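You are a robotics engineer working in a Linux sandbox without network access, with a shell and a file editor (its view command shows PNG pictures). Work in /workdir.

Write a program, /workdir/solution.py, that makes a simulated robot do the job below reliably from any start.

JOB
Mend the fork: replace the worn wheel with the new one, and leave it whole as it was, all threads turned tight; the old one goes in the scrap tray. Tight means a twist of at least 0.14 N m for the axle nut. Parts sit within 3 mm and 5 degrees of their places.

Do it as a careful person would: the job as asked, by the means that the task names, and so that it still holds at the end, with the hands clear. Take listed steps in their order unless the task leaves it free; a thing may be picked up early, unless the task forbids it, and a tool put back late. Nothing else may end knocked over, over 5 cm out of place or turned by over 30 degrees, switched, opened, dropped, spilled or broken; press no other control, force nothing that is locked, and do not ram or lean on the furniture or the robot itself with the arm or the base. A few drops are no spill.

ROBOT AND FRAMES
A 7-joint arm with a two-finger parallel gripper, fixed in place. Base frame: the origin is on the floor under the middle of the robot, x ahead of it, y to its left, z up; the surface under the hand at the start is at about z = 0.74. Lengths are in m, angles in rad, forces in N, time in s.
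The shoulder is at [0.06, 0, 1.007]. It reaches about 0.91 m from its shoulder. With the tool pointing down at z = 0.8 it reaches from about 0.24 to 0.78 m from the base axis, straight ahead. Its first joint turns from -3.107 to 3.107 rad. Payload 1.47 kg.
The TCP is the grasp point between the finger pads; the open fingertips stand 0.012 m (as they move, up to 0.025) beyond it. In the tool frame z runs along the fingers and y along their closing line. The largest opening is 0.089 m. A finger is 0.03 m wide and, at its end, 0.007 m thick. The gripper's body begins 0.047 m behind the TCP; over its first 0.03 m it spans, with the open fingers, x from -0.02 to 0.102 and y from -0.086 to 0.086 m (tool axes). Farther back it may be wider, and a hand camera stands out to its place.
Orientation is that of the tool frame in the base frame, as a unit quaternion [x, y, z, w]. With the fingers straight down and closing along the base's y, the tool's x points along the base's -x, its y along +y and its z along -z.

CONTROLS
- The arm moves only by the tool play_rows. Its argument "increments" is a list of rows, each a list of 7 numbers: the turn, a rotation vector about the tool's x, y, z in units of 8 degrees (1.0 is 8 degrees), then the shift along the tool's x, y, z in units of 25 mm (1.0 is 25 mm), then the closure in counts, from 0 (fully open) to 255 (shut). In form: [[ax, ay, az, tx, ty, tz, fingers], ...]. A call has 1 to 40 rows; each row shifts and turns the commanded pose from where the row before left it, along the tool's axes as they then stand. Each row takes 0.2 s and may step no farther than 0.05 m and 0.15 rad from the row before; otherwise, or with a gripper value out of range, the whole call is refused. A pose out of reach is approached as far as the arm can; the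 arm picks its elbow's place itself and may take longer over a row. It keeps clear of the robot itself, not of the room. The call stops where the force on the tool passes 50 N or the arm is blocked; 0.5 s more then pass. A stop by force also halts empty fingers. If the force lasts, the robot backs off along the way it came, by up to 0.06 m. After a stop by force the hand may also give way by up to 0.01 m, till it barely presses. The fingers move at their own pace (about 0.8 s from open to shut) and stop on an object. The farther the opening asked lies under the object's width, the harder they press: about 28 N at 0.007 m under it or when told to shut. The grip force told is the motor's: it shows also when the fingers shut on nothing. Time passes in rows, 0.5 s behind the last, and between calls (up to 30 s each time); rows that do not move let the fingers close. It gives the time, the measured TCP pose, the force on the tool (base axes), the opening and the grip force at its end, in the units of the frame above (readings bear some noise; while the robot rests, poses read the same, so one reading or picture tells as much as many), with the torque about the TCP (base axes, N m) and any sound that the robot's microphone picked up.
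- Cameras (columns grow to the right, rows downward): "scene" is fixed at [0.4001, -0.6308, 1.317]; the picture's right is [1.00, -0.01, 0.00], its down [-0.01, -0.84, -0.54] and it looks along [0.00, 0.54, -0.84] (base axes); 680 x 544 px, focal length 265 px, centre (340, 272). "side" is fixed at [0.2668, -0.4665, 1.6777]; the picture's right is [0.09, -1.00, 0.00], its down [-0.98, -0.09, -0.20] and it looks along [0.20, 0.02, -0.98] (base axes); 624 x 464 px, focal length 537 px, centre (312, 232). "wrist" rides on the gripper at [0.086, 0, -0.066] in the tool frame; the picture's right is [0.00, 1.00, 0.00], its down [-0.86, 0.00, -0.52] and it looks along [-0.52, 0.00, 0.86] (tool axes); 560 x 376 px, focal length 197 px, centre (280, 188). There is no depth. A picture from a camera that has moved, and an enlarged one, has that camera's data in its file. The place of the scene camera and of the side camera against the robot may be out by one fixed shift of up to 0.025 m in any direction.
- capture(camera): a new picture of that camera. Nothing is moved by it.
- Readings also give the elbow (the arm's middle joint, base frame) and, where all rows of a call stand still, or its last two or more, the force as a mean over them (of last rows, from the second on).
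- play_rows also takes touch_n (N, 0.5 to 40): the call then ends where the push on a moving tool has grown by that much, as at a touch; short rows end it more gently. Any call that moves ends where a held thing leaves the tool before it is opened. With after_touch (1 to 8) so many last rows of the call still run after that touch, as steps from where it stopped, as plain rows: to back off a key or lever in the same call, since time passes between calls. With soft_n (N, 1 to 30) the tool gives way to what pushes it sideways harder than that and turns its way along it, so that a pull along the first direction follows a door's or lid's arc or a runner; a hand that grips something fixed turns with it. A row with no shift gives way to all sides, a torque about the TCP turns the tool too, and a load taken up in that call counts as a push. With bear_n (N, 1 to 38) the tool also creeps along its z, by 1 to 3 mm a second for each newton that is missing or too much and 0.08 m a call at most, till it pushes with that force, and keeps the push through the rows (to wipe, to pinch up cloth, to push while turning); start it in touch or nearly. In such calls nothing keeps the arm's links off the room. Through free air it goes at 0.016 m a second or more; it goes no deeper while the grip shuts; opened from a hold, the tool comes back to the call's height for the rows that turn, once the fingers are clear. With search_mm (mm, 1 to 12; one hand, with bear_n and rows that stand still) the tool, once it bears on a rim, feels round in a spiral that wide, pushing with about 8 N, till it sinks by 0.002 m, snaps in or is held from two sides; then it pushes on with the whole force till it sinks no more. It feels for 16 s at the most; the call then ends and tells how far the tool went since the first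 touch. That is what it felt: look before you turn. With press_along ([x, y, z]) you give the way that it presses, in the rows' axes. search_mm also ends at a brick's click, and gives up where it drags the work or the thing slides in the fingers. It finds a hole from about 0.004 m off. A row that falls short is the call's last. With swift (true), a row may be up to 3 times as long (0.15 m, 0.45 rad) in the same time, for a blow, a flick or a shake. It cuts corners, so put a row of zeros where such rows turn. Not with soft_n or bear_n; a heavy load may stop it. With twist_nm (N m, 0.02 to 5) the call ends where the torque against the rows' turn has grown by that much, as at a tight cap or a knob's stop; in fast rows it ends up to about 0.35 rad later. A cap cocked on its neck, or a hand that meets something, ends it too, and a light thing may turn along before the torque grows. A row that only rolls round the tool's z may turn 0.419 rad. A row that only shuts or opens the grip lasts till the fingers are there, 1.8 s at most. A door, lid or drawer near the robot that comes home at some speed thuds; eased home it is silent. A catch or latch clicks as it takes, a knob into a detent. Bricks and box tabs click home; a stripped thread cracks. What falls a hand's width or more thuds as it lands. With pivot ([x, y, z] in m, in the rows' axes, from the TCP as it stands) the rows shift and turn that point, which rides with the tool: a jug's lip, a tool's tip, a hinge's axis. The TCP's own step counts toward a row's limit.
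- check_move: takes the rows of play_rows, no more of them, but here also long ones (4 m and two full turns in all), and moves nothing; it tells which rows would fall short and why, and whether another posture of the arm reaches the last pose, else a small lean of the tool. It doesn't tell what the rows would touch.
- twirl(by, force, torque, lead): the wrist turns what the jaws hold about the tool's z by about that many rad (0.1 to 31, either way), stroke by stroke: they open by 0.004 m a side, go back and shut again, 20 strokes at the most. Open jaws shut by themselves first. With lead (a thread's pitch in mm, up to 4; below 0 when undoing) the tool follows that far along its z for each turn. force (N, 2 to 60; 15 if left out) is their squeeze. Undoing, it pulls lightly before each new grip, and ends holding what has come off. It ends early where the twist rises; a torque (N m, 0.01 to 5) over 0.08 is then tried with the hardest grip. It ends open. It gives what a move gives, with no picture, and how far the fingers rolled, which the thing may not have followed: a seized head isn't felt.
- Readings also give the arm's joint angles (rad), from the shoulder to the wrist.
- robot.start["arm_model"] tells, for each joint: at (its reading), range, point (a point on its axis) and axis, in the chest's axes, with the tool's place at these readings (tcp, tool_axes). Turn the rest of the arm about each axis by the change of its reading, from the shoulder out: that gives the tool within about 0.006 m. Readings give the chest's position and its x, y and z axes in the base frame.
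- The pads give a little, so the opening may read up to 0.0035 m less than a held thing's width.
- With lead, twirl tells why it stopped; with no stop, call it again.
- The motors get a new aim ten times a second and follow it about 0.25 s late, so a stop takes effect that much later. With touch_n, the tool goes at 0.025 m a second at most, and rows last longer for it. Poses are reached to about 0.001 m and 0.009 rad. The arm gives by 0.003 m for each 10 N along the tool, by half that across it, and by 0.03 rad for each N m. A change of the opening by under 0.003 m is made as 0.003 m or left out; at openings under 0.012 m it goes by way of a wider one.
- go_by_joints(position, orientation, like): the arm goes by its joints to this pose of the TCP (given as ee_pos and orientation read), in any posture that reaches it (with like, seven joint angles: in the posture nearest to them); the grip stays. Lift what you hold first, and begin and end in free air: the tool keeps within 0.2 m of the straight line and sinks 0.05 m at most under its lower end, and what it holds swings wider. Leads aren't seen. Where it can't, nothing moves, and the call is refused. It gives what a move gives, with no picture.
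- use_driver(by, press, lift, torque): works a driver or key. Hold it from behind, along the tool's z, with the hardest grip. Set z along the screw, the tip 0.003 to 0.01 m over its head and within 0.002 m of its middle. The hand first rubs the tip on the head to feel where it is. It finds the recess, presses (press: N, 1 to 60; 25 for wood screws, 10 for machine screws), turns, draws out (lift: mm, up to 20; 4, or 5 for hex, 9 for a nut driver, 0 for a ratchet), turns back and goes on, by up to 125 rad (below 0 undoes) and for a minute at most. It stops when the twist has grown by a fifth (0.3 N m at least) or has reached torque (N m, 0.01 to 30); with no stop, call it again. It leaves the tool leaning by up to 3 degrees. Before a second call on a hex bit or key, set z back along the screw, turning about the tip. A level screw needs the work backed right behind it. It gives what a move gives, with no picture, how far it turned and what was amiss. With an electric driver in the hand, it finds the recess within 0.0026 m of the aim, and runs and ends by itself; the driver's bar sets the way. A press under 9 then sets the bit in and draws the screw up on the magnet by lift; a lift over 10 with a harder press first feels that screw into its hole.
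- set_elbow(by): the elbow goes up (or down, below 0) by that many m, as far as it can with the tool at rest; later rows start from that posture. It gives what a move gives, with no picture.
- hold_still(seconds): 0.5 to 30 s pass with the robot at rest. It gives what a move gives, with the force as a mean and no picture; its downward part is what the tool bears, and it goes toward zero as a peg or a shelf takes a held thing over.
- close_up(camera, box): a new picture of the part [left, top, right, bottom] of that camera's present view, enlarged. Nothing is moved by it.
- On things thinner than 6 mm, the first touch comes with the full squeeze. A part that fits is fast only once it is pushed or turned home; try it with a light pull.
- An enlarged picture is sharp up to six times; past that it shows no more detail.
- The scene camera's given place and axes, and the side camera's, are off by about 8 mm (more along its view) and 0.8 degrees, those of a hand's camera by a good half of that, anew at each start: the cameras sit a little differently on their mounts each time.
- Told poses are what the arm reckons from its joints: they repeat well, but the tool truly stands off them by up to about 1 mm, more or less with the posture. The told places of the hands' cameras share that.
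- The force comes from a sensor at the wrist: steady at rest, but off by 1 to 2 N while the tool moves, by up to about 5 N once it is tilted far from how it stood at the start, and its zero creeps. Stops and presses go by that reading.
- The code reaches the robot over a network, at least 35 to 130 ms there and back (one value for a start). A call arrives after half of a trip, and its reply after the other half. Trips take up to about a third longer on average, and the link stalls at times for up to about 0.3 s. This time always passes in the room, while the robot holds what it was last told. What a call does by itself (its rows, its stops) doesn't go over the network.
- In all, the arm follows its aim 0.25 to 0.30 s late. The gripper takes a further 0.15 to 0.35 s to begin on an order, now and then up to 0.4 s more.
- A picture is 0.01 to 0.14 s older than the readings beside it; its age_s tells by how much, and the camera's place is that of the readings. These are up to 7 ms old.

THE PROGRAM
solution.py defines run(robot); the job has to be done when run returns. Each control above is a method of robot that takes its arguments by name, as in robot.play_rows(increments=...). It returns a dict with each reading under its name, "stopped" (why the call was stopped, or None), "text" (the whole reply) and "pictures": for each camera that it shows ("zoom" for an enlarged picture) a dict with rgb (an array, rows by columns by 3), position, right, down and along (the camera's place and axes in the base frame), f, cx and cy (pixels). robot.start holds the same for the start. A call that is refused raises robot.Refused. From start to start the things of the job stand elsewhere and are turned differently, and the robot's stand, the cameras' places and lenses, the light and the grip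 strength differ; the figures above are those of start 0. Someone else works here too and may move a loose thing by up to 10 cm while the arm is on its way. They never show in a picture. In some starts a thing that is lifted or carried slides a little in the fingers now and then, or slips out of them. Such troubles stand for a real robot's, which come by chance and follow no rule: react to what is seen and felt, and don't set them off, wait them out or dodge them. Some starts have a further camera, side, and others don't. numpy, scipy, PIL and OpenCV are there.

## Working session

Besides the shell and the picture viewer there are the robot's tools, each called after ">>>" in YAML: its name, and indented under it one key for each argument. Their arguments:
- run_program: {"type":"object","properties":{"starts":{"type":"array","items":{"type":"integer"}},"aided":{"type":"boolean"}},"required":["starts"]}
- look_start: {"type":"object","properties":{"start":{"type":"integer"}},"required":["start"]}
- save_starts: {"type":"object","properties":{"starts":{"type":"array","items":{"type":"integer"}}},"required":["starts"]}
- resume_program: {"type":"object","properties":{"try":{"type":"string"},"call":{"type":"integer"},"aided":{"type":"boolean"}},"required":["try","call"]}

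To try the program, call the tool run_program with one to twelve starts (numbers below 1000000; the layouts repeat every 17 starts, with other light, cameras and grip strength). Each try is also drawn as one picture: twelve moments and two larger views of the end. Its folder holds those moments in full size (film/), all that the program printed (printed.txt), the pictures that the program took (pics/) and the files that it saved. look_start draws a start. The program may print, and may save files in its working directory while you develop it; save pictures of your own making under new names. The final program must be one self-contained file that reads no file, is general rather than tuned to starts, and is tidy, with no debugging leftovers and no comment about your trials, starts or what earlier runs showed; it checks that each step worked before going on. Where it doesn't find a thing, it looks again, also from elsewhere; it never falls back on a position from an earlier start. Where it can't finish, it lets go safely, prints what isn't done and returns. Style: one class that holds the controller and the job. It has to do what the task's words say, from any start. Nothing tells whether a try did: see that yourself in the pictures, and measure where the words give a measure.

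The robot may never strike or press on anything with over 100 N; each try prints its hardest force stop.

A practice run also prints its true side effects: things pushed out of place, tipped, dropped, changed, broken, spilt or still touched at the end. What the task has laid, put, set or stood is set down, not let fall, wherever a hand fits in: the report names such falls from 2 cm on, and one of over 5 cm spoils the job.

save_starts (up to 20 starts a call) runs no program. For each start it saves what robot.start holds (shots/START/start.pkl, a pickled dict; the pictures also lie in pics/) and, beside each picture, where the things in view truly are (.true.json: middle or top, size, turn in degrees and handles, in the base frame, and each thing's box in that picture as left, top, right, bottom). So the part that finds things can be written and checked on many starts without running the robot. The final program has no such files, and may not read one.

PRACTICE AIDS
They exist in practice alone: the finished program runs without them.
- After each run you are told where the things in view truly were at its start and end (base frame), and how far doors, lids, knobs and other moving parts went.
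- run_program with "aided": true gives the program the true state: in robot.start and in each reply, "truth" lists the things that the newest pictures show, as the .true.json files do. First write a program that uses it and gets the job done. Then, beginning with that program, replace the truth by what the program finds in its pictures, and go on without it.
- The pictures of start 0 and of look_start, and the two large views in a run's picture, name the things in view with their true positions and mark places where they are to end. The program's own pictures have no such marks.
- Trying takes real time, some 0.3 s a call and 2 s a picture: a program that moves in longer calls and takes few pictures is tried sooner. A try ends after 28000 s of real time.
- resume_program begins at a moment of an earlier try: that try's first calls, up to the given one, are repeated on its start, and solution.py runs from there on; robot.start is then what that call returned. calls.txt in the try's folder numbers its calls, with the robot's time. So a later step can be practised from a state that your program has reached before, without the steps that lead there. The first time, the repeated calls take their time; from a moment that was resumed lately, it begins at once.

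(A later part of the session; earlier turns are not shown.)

View /workdir/my/wrist_a.png

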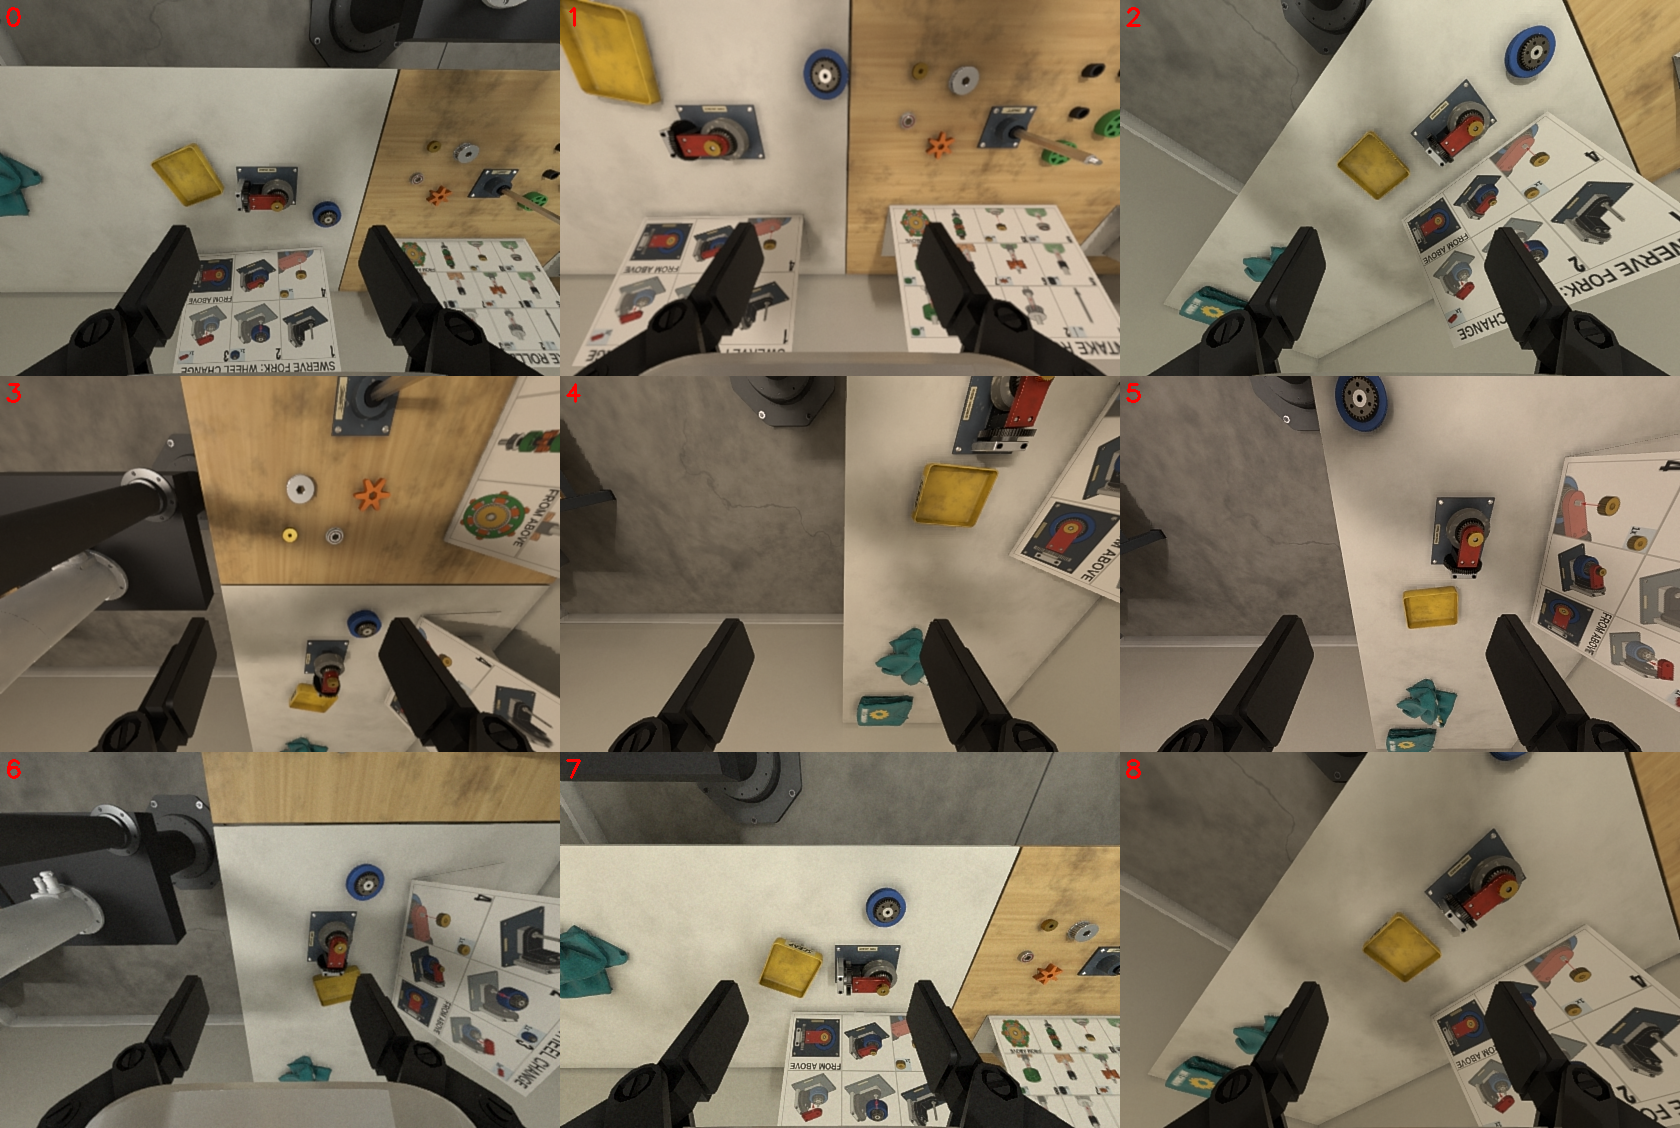

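View /workdir/my/wrist_b.png

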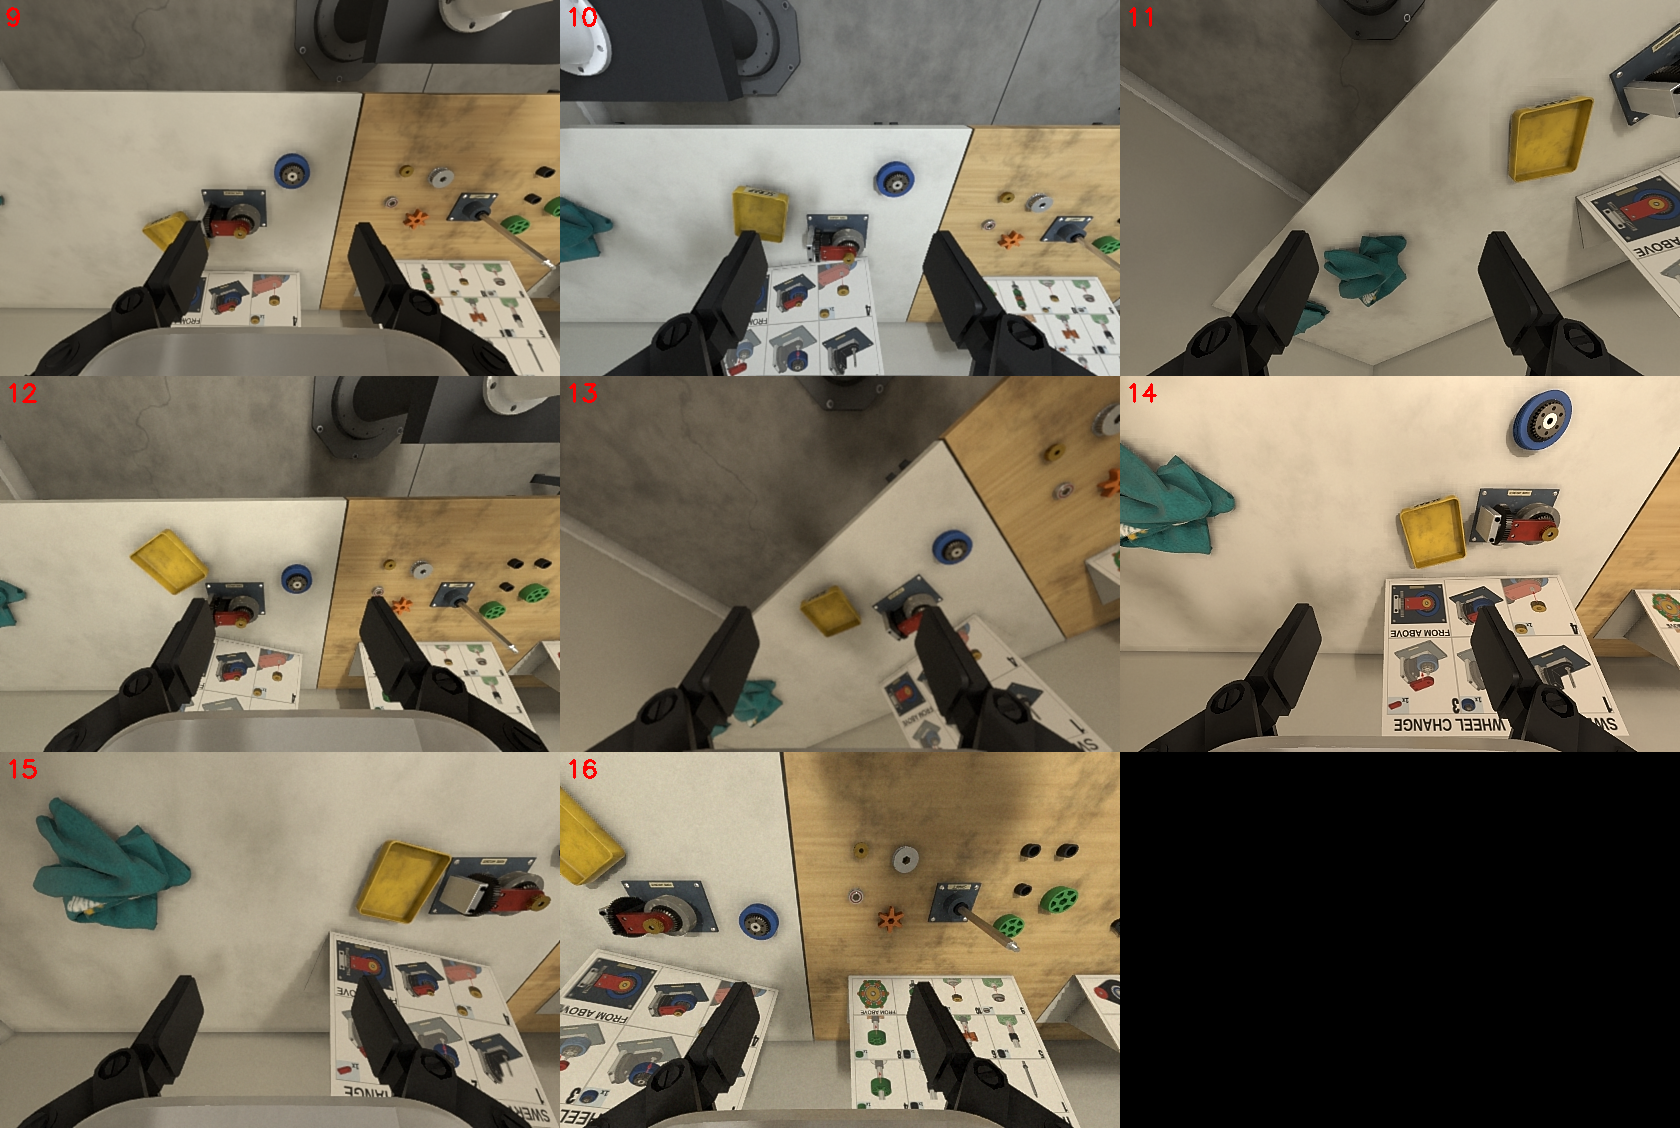

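View /workdir/my/scene_a.png

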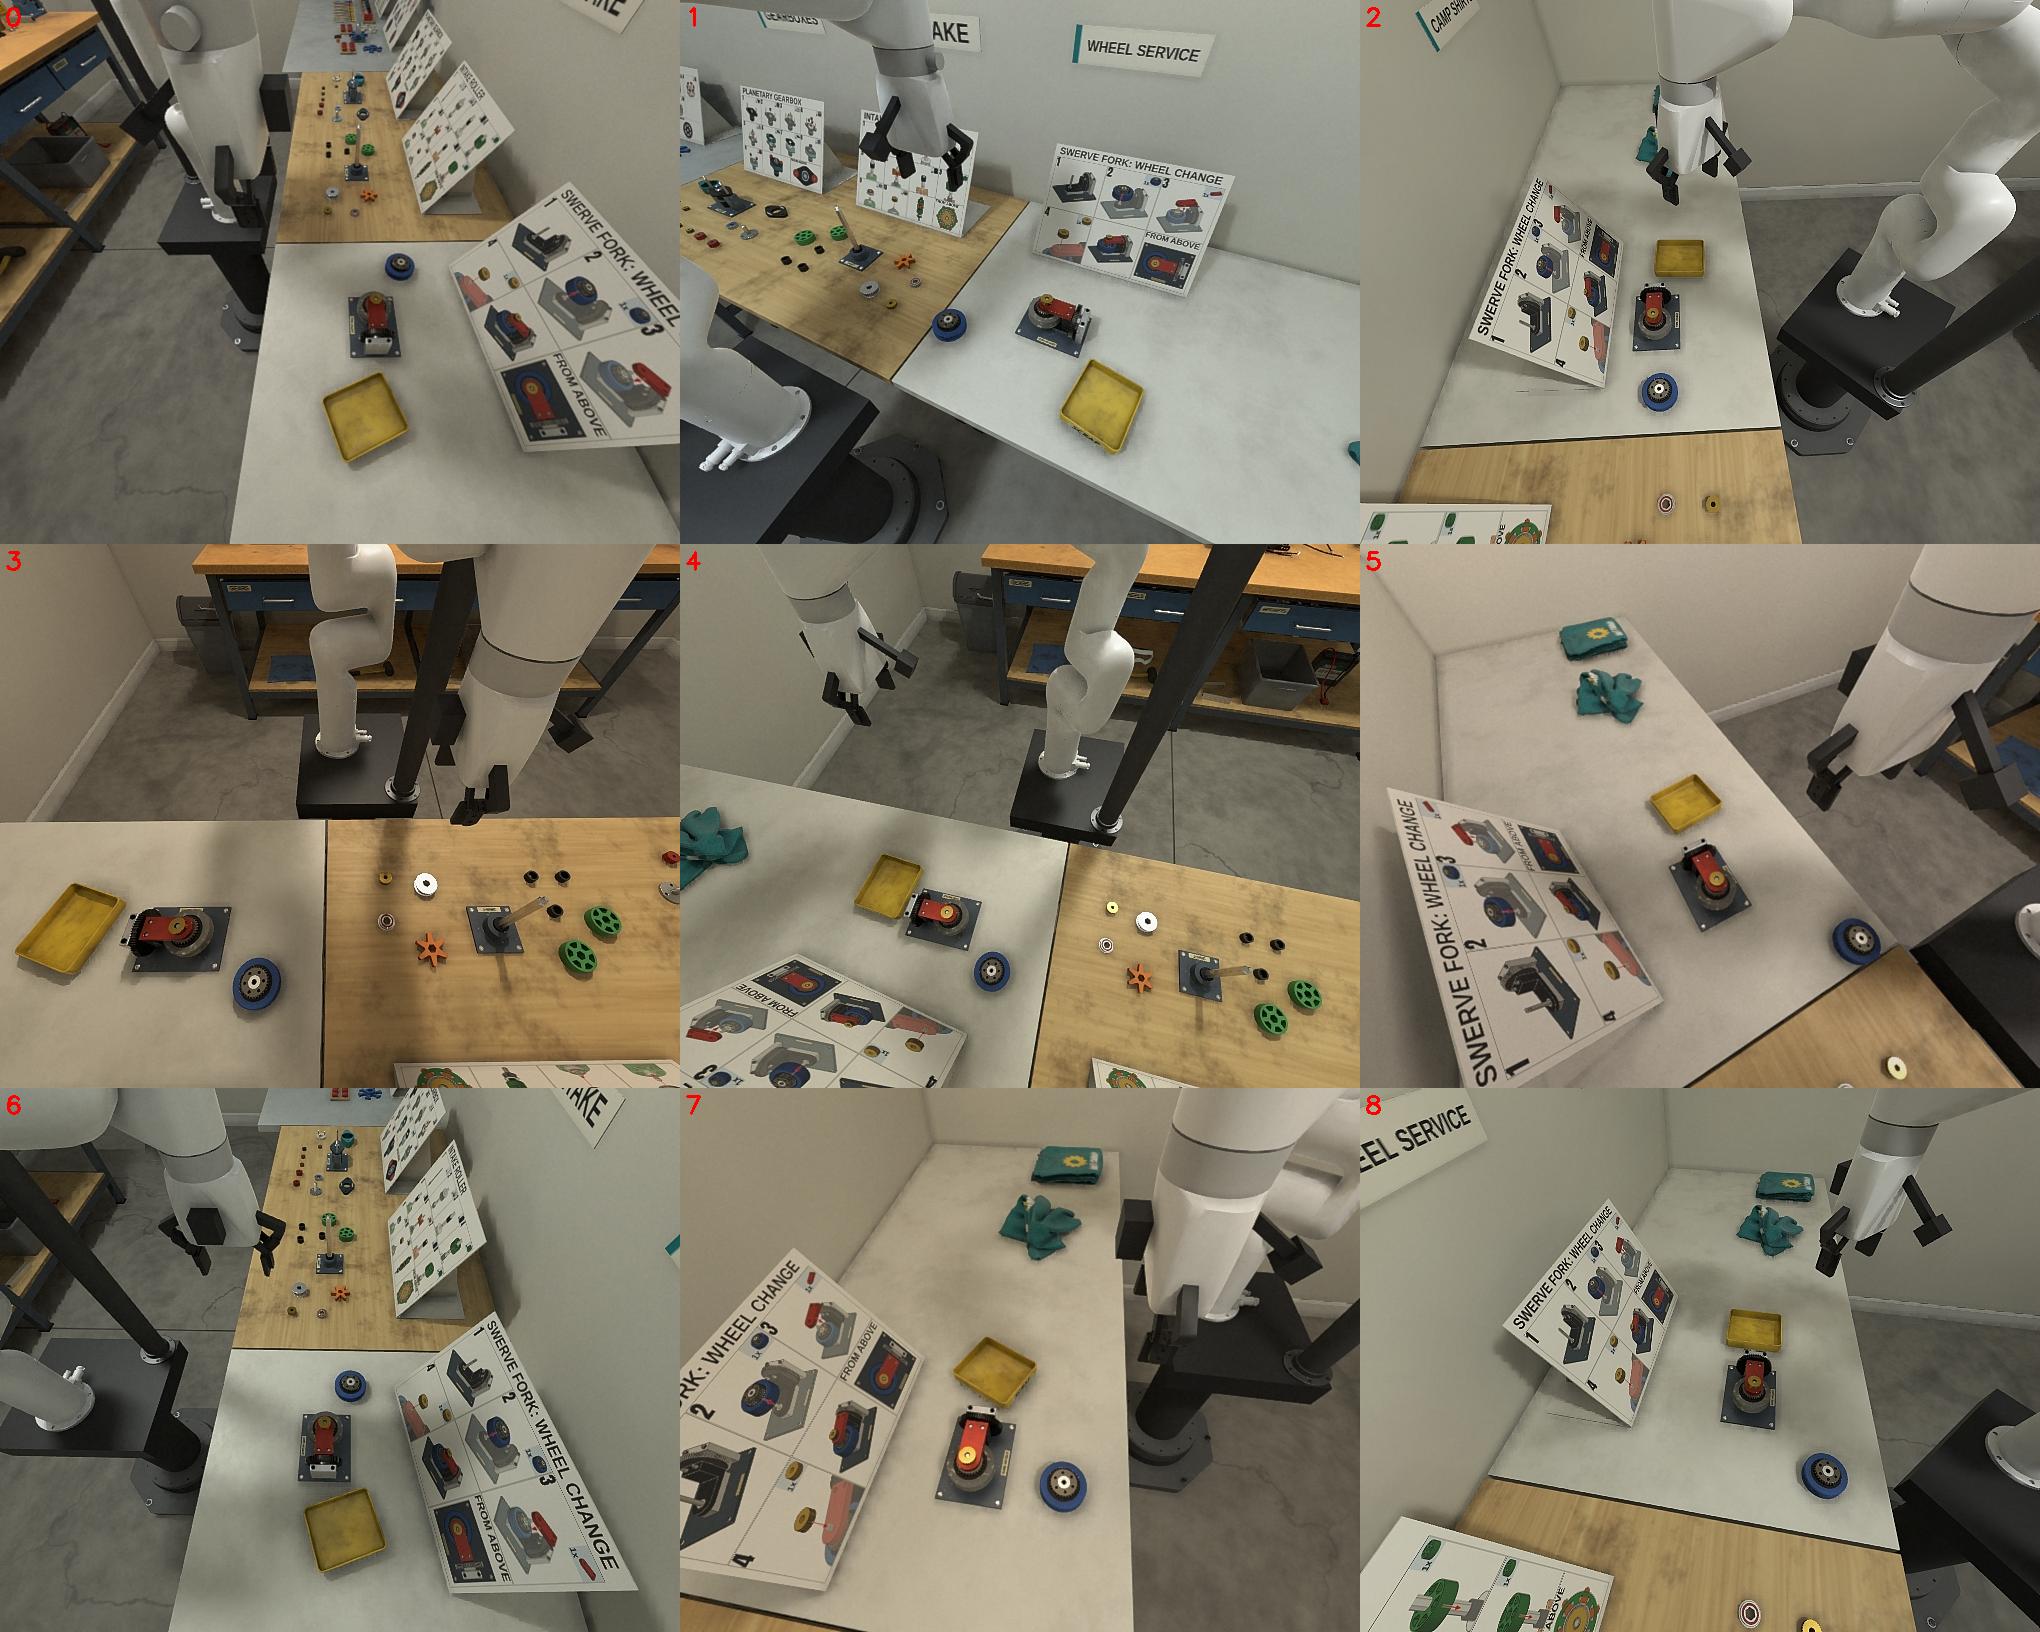

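View /workdir/my/scene_b.png

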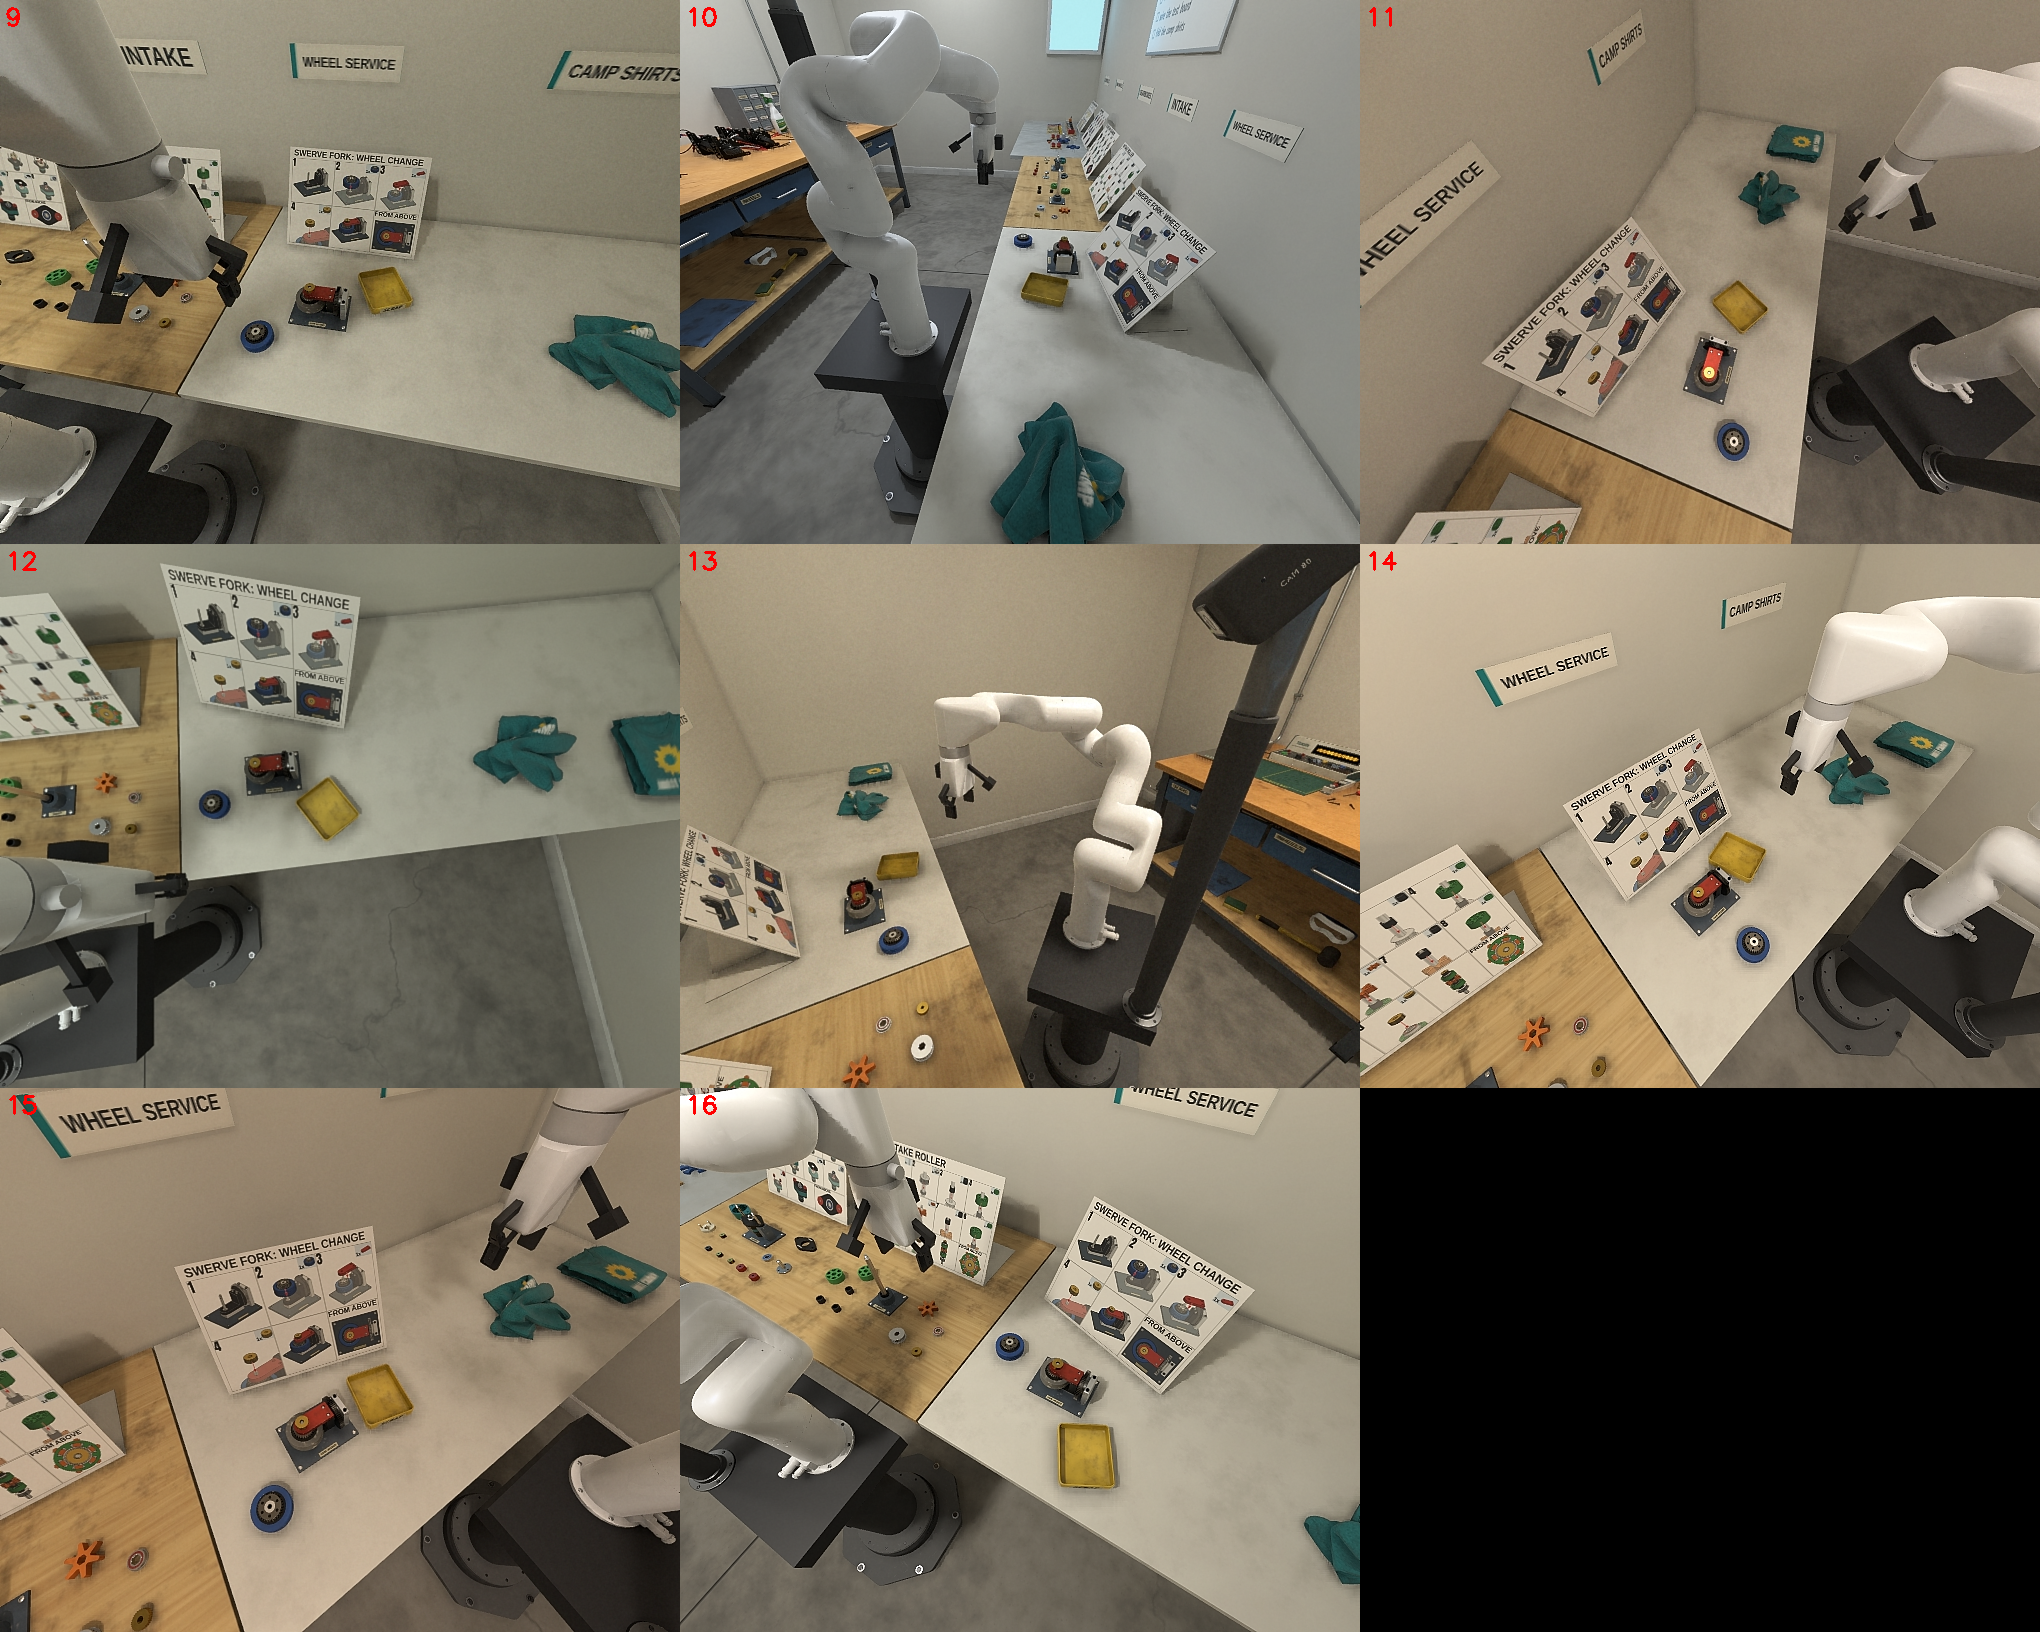

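```bash
cd /workdir; cat > base.py <<'EOF'
import numpy as np, cv2, pickle
from scipy.spatial.transform import Rotation as Rot

def down(yaw):
    """tool x points along base direction yaw"""
    c, s = np.cos(yaw), np.sin(yaw)
    return np.array([[c, s, 0], [s, -c, 0], [0, 0, -1.0]])

class B:
    def __init__(s, robot):
        s.r = robot; s.last = robot.start; s.grip = 0; s.n = 0
    @property
    def p(s): return np.array(s.last['ee_pos'], float)
    @property
    def R(s): return Rot.from_quat(s.last['orientation']).as_matrix()
    def call(s, name, **k):
        o = getattr(s.r, name)(**k)
        if 'ee_pos' in o: s.last = o
        return o
    def rows(s, p, R, step=0.04, ang=0.14, grip=None):
        p0, R0 = s.p, s.R
        if R is None: R = R0
        rv = Rot.from_matrix(R0.T @ R).as_rotvec()
        n = int(max(1, np.ceil(np.linalg.norm(p - p0) / step), np.ceil(np.linalg.norm(rv) / ang)))
        out = []
        for i in range(n):
            Ri = R0 @ Rot.from_rotvec(rv * i / n).as_matrix()
            out.append([*(rv / n / np.radians(8)), *(Ri.T @ (p - p0) / n / 0.025), s.grip])
        return [[float(x) for x in r] for r in out]
    def go(s, p, R=None, step=0.04, ang=0.14, quiet=False, **k):
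        p = np.array(p, float)
        rows = s.rows(p, R, step, ang)
        while rows:
            o = s.call('play_rows', increments=rows[:40], **k); rows = rows[40:]
            if o['stopped']: break
        if not quiet: s.show('go', o, 'err', np.round((s.p - p) * 1000, 1))
        return o
    def show(s, tag, o, *a):
        print(tag, 't', o['time_s'], o['ee_pos'], 'F', o['force'], 'T', o['torque'], 'gap', o['finger_gap'], o['gripper_force'], 'stop', o['stopped'], *a)
    def fingers(s, c, n=1):
        s.grip = c
        o = s.call('play_rows', increments=[[0, 0, 0, 0, 0, 0, c]] * n)
        s.show('fingers %s' % c, o)
        return o
    def snap(s, name, cam='wrist', box=None):
        o = s.r.capture(camera=cam) if box is None else s.r.close_up(camera=cam, box=[int(b) for b in box])
        pic = o['pictures']['zoom' if box is not None else cam]
        d = dict(pic); d['tcp'] = s.p; d['R'] = s.R; d['gap'] = s.last['finger_gap']; d['truth'] = o.get('truth')
        pickle.dump(d, open(name + '.pkl', 'wb'))
        cv2.imwrite(name + '.png', pic['rgb'][:, :, ::-1])
        return pic
def proj(pic, P):
    d = np.asarray(P) - pic['position']
    z = d @ pic['along']
    return np.array([pic['cx'] + pic['f'] * (d @ pic['right']) / z, pic['cy'] + pic['f'] * (d @ pic['down']) / z]).T
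EOF
cat > e1.py <<'EOF'
def run(robot):
    b = B(robot)
    b.snap('leaflet', 'scene', [360,135,560,300])
    b.snap('leaf1', 'scene', [370,155,470,235])
    b.snap('leaf2', 'scene', [455,165,555,245])
    b.snap('jig', 'scene', [325,275,425,365])
    o=b.call('play_rows', increments=[[0,0,0,0,0,0,0]])
    print(o['text'], o.keys(), o['pictures'].keys())
    A = np.array([0.47,-0.37,0.824])
    for i,(yaw,off) in enumerate([(np.pi,[0,0,0.12]),(np.pi,[0,0,0.04]),(np.pi/2,[0,0,0.04]),(np.pi/2,[0,0.05,0.03]), (np.pi,[-0.07,-0.02,0.0])]):
        b.go(A+off, down(yaw))
        b.go(A+off, down(yaw))
        pic=b.snap('w%d'%i)
        u,v=proj(pic,A+[0,-0.02,-0.02])
        b.snap('z%d'%i,'wrist',[max(u-110,0),max(v-80,0),u+110,v+80])
        print(b.last['joint angles'])
    b.go([0.4,-0.3,0.95],down(np.pi))
    b.go([0.366,-0.179,0.82],down(np.pi))
    pic=b.snap('w9')
    u,v=proj(pic,[0.366,-0.179,0.76])
    b.snap('z9','wrist',[u-80,v-70,u+80,v+70])
    print(b.last['text'])
EOF
cat base.py e1.py > solution.py
```

```text
(no output)
```

>>> run_program:
  starts: [1]
  aided: true

```text
start 1: the program crashed; ended at 18 s after 25 calls; force stops 0; side effects: none; picture: runs/002_start1/film.png
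truly, at the start (base frame, m): new wheel middle [0.366, -0.179, 0.757], turned 135.0 degrees; red fork leg middle [0.47, -0.392, 0.812], turned -90.0 degrees; axle nut middle [0.47, -0.37, 0.824], turned -90.0 degrees; worn wheel middle [0.47, -0.37, 0.789], turned -90.0 degrees; scrap tray top [0.336, -0.537, 0.744], turned -101.0 degrees; roller bearing middle [0.445, -0.02, 0.744], turned 71.0 degrees; shaft nut middle [0.36, -0.015, 0.747], turned -90.0 degrees; orange star wheel middle [0.495, 0.055, 0.747], turned 2.0 degrees; belt pulley middle [0.375, 0.065, 0.748], turned -90.0 degrees; roller shaft middle [0.46, 0.18, 0.83], turned -90.0 degrees
truly, at the end (base frame, m): new wheel middle [0.366, -0.179, 0.757], turned 135.0 degrees; red fork leg middle [0.47, -0.392, 0.812], turned -90.0 degrees; axle nut middle [0.47, -0.37, 0.824], turned -90.0 degrees; worn wheel middle [0.47, -0.37, 0.789], turned -90.0 degrees; scrap tray top [0.336, -0.537, 0.744], turned -101.0 degrees; scrap tray middle [0.336, -0.537, 0.754], turned -101.0 degrees; fork leaflet middle [0.781, -0.459, 0.873], turned -89.0 degrees; roller bearing middle [0.445, -0.02, 0.744], turned 71.0 degrees; shaft nut middle [0.36, -0.015, 0.747], turned -90.0 degrees
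', 'torque', 'finger_gap', 'gripper_force', 'joint angles', 'elbow', "joints allow a turn about the tool's z of", 'chest position', 'chest axes', 'truth', 'pictures']) dict_keys([])
go t 4.2 [0.4709, -0.3698, 0.9448] F [0.1, -0.3, 0.2] T [0.04, 0.02, 0.0] gap 0.0887 0.1 stop None err [0.9 0.2 0.8]
go t 5.0 [0.4698, -0.3703, 0.9434] F [0.3, 0.3, 0.1] T [-0.04, 0.04, 0.0] gap 0.0887 0.1 stop None err [-0.2 -0.3 -0.6]
[-0.85, 0.295, 0.131, 1.737, -0.042, 1.114, 2.436]
go t 7.0 [0.4697, -0.3695, 0.8642] F [0.1, 0.2, 0.1] T [-0.02, 0.03, 0.0] gap 0.0887 0.1 stop None err [-0.3  0.5  0.2]
go t 7.8 [0.4699, -0.3706, 0.8643] F [0.2, 0.0, 0.3] T [0.01, 0.03, 0.0] gap 0.0887 0.0 stop None err [-0.1 -0.6  0.3]
[-0.876, 0.387, 0.157, 1.845, -0.075, 0.915, 2.457]
go t 11.2 [0.4701, -0.37, 0.8638] F [0.5, -0.1, 0.1] T [0.01, 0.08, 0.0] gap 0.0887 0.0 stop None err [ 0.1  0.  -0.2]
go t 12.0 [0.4698, -0.3701, 0.8637] F [0.5, 0.0, 0.1] T [-0.01, 0.08, 0.0] gap 0.0887 0.2 stop None err [-0.2 -0.1 -0.3]
[0.269, 1.552, -1.815, 1.74, 1.51, 1.81, 3.06]
go t 13.1 [0.4691, -0.3694, 0.863] F [0.3, -0.2, -0.1] T [0.02, 0.05, -0.01] gap 0.0887 0.0 stop None err [ -0.9 -49.4   9. ]
go t 13.9 [0.4694, -0.3693, 0.8631] F [0.2, -0.3, -0.1] T [0.04, 0.04, -0.01] gap 0.0887 0.1 stop None err [ -0.6 -49.3   9.1]
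[0.25, 1.628, -1.876, 1.742, 1.578, 1.883, 3.058]
go t 16.7 [0.3996, -0.3902, 0.8248] F [0.5, 0.2, -0.1] T [-0.03, 0.09, 0.0] gap 0.0887 0.1 stop None err [-0.4 -0.2  0.8]
go t 17.6 [0.4006, -0.3896, 0.8234] F [0.1, 0.1, -0.2] T [-0.01, 0.02, 0.0] gap 0.0887 0.1 stop None err [ 0.6  0.4 -0.6]
Traceback (most recent call last):
  File "solution.py", line 70, in run
    b.snap('z%d'%i,'wrist',[max(u-110,0),max(v-80,0),u+110,v+80])
    ~~~~~~^^^^^^^^^^^^^^^^^^^^^^^^^^^^^^^^^^^^^^^^^^^^^^^^^^^^^^^
  File "solution.py", line 46, in snap
    o = s.r.capture(camera=cam) if box is None else s.r.close_up(camera=cam, box=[int(b) for b in box])
                                                    ~~~~~~~~~~~~^^^^^^^^^^^^^^^^^^^^^^^^^^^^^^^^^^^^^^^
Refused: 382 is not a number from 0 to 376
```

```bash
cd /workdir; ls runs runs/002_start1 runs/002_start1/pics; head -30 runs/002_start1/printed.txt; cat runs/002_start1/calls.txt | cut -c1-200; python3 -c "
import cv2,glob
for f in sorted(glob.glob('runs/002_start1/*.png')): print(f,cv2.imread(f).shape)"
```

```text
runs:
002_start1

runs/002_start1:
calls.txt
film
film.png
jig.pkl
jig.png
leaf1.pkl
leaf1.png
leaf2.pkl
leaf2.png
leaflet.pkl
leaflet.png
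pics
printed.txt
solution.py
w0.pkl
w0.png
w1.pkl
w1.png
w2.pkl
w2.png
w3.pkl
w3.png
w4.pkl
w4.png
z0.pkl
z0.png
z1.pkl
z1.png
z2.pkl
z2.png
z3.pkl
z3.png

runs/002_start1/pics:
000_scene.json
000_scene.png
000_side.json
000_side.png
000_wrist.json
000_wrist.png
001_zoom.json
001_zoom.png
002_zoom.json
002_zoom.png
003_zoom.json
003_zoom.png
004_zoom.json
004_zoom.png
008_wrist.json
008_wrist.png
010_zoom.json
010_zoom.png
013_wrist.json
013_wrist.png
014_zoom.json
014_zoom.png
018_wrist.json
018_wrist.png
019_zoom.json
019_zoom.png
022_wrist.json
022_wrist.png
023_zoom.json
023_zoom.png
027_wrist.json
027_wrist.png
time_s: 1.3
ee_pos: [0.4363, -0.1539, 1.081]
orientation: [0.0, 1.0, 0.0, 0.0]
force: [0.0, 0.0, -0.1]
mean force: [0.04, 0.03, 0.02]
torque: [0.0, 0.0, 0.0]
finger_gap: 0.0887
gripper_force: 0.1
joint angles: [-0.74, -0.257, 0.304, 1.969, 0.077, 1.419, 2.683]
elbow: [0.051, 0.029, 1.303]
joints allow a turn about the tool's z of: [0.349, -5.934]
chest position: [0.0001, -0.0001, 1.0069]
chest axes: [[1.0, 0.0, 0.0], [0.0, 1.0, 0.0], [0.0, 0.0, 1.0]] dict_keys(['stopped', 'text', 'time_s', 'ee_pos', 'orientation', 'force', 'mean force', 'torque', 'finger_gap', 'gripper_force', 'joint angles', 'elbow', "joints allow a turn about the tool's z of", 'chest position', 'chest axes', 'truth', 'pictures']) dict_keys([])
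go t 4.2 [0.4709, -0.3698, 0.9448] F [0.1, -0.3, 0.2] T [0.04, 0.02, 0.0] gap 0.0887 0.1 stop None err [0.9 0.2 0.8]
go t 5.0 [0.4698, -0.3703, 0.9434] F [0.3, 0.3, 0.1] T [-0.04, 0.04, 0.0] gap 0.0887 0.1 stop None err [-0.2 -0.3 -0.6]
[-0.85, 0.295, 0.131, 1.737, -0.042, 1.114, 2.436]
go t 7.0 [0.4697, -0.3695, 0.8642] F [0.1, 0.2, 0.1] T [-0.02, 0.03, 0.0] gap 0.0887 0.1 stop None err [-0.3  0.5  0.2]
go t 7.8 [0.4699, -0.3706, 0.8643] F [0.2, 0.0, 0.3] T [0.01, 0.03, 0.0] gap 0.0887 0.0 stop None err [-0.1 -0.6  0.3]
[-0.876, 0.387, 0.157, 1.845, -0.075, 0.915, 2.457]
go t 11.2 [0.4701, -0.37, 0.8638] F [0.5, -0.1, 0.1] T [0.01, 0.08, 0.0] gap 0.0887 0.0 stop None err [ 0.1  0.  -0.2]
go t 12.0 [0.4698, -0.3701, 0.8637] F [0.5, 0.0, 0.1] T [-0.01, 0.08, 0.0] gap 0.0887 0.2 stop None err [-0.2 -0.1 -0.3]
[0.269, 1.552, -1.815, 1.74, 1.51, 1.81, 3.06]
go t 13.1 [0.4691, -0.3694, 0.863] F [0.3, -0.2, -0.1] T [0.02, 0.05, -0.01] gap 0.0887 0.0 stop None err [ -0.9 -49.4   9. ]
go t 13.9 [0.4694, -0.3693, 0.8631] F [0.2, -0.3, -0.1] T [0.04, 0.04, -0.01] gap 0.0887 0.1 stop None err [ -0.6 -49.3   9.1]
[0.25, 1.628, -1.876, 1.742, 1.578, 1.883, 3.058]
go t 16.7 [0.3996, -0.3902, 0.8248] F [0.5, 0.2, -0.1] T [-0.03, 0.09, 0.0] gap 0.0887 0.1 stop None err [-0.4 -0.2  0.8]
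go t 17.6 [0.4006, -0.3896, 0.8234] F [0.1, 0.1, -0.2] T [-0.01, 0.02, 0.0] gap 0.0887 0.1 stop None err [ 0.6  0.4 -0.6]
Traceback (most recent call last):
1 0.1 s close_up
2 0.2 s close_up
3 0.3 s close_up
4 0.5 s close_up
5 1.3 s play_rows
6 4.2 s play_rows
7 5.0 s play_rows
8 5.0 s capture
9 5.2 s close_up
10 7.0 s play_rows
11 7.8 s play_rows
12 7.9 s capture
13 8.0 s close_up
14 11.2 s play_rows
15 12.0 s play_rows
16 12.1 s capture
17 12.2 s close_up
18 13.1 s play_rows
19 13.9 s play_rows
20 14.0 s capture
21 14.1 s close_up
22 16.7 s play_rows
23 17.6 s play_rows
24 17.7 s capture
runs/002_start1/film.png (1000, 1280, 3)
runs/002_start1/jig.png (544, 680, 3)
runs/002_start1/leaf1.png (544, 680, 3)
runs/002_start1/leaf2.png (544, 680, 3)
runs/002_start1/leaflet.png (544, 680, 3)
runs/002_start1/w0.png (376, 560, 3)
runs/002_start1/w1.png (376, 560, 3)
runs/002_start1/w2.png (376, 560, 3)
runs/002_start1/w3.png (376, 560, 3)
runs/002_start1/w4.png (376, 560, 3)
runs/002_start1/z0.png (376, 560, 3)
runs/002_start1/z1.png (376, 560, 3)
runs/002_start1/z2.png (376, 560, 3)
runs/002_start1/z3.png (376, 560, 3)
```

View /workdir/runs/002_start1/leaflet.png

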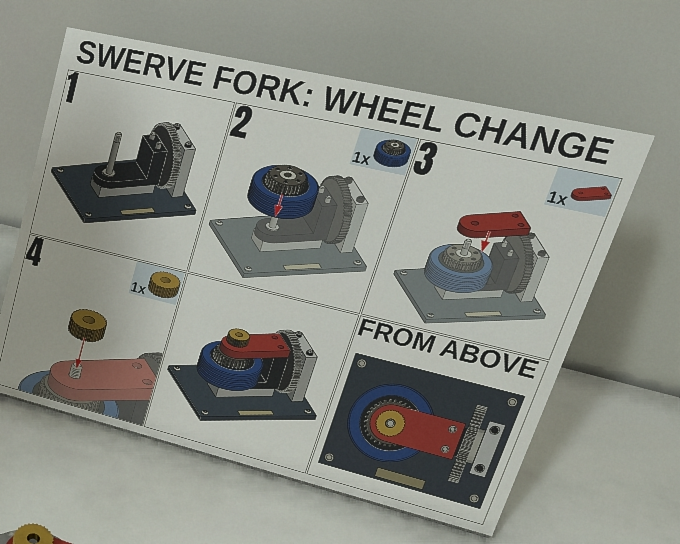

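```bash
cd /workdir; cat > mont.py <<'EOF'
import sys,cv2,numpy as np
out=sys.argv[1]; cols=int(sys.argv[2]); fs=sys.argv[3:]
ims=[cv2.imread(f) for f in fs]
h=max(i.shape[0] for i in ims); w=max(i.shape[1] for i in ims)
o=np.zeros((h*((len(ims)+cols-1)//cols),w*cols,3),np.uint8)
for k,(i,f) in enumerate(zip(ims,fs)):
    cv2.putText(i,'/'.join(f.split('/')[-2:])[:-4],(4,14),0,0.45,(0,255,0),1)
    o[k//cols*h:k//cols*h+i.shape[0],k%cols*w:k%cols*w+i.shape[1]]=i
cv2.imwrite(out,o)
EOF
R=runs/002_start1; python3 mont.py my/m.png 3 $R/w0.png $R/w1.png $R/w2.png $R/z0.png $R/z1.png $R/z2.png $R/w4.png $R/jig.png $R/leaf1.png
```

```text
(no output)
```

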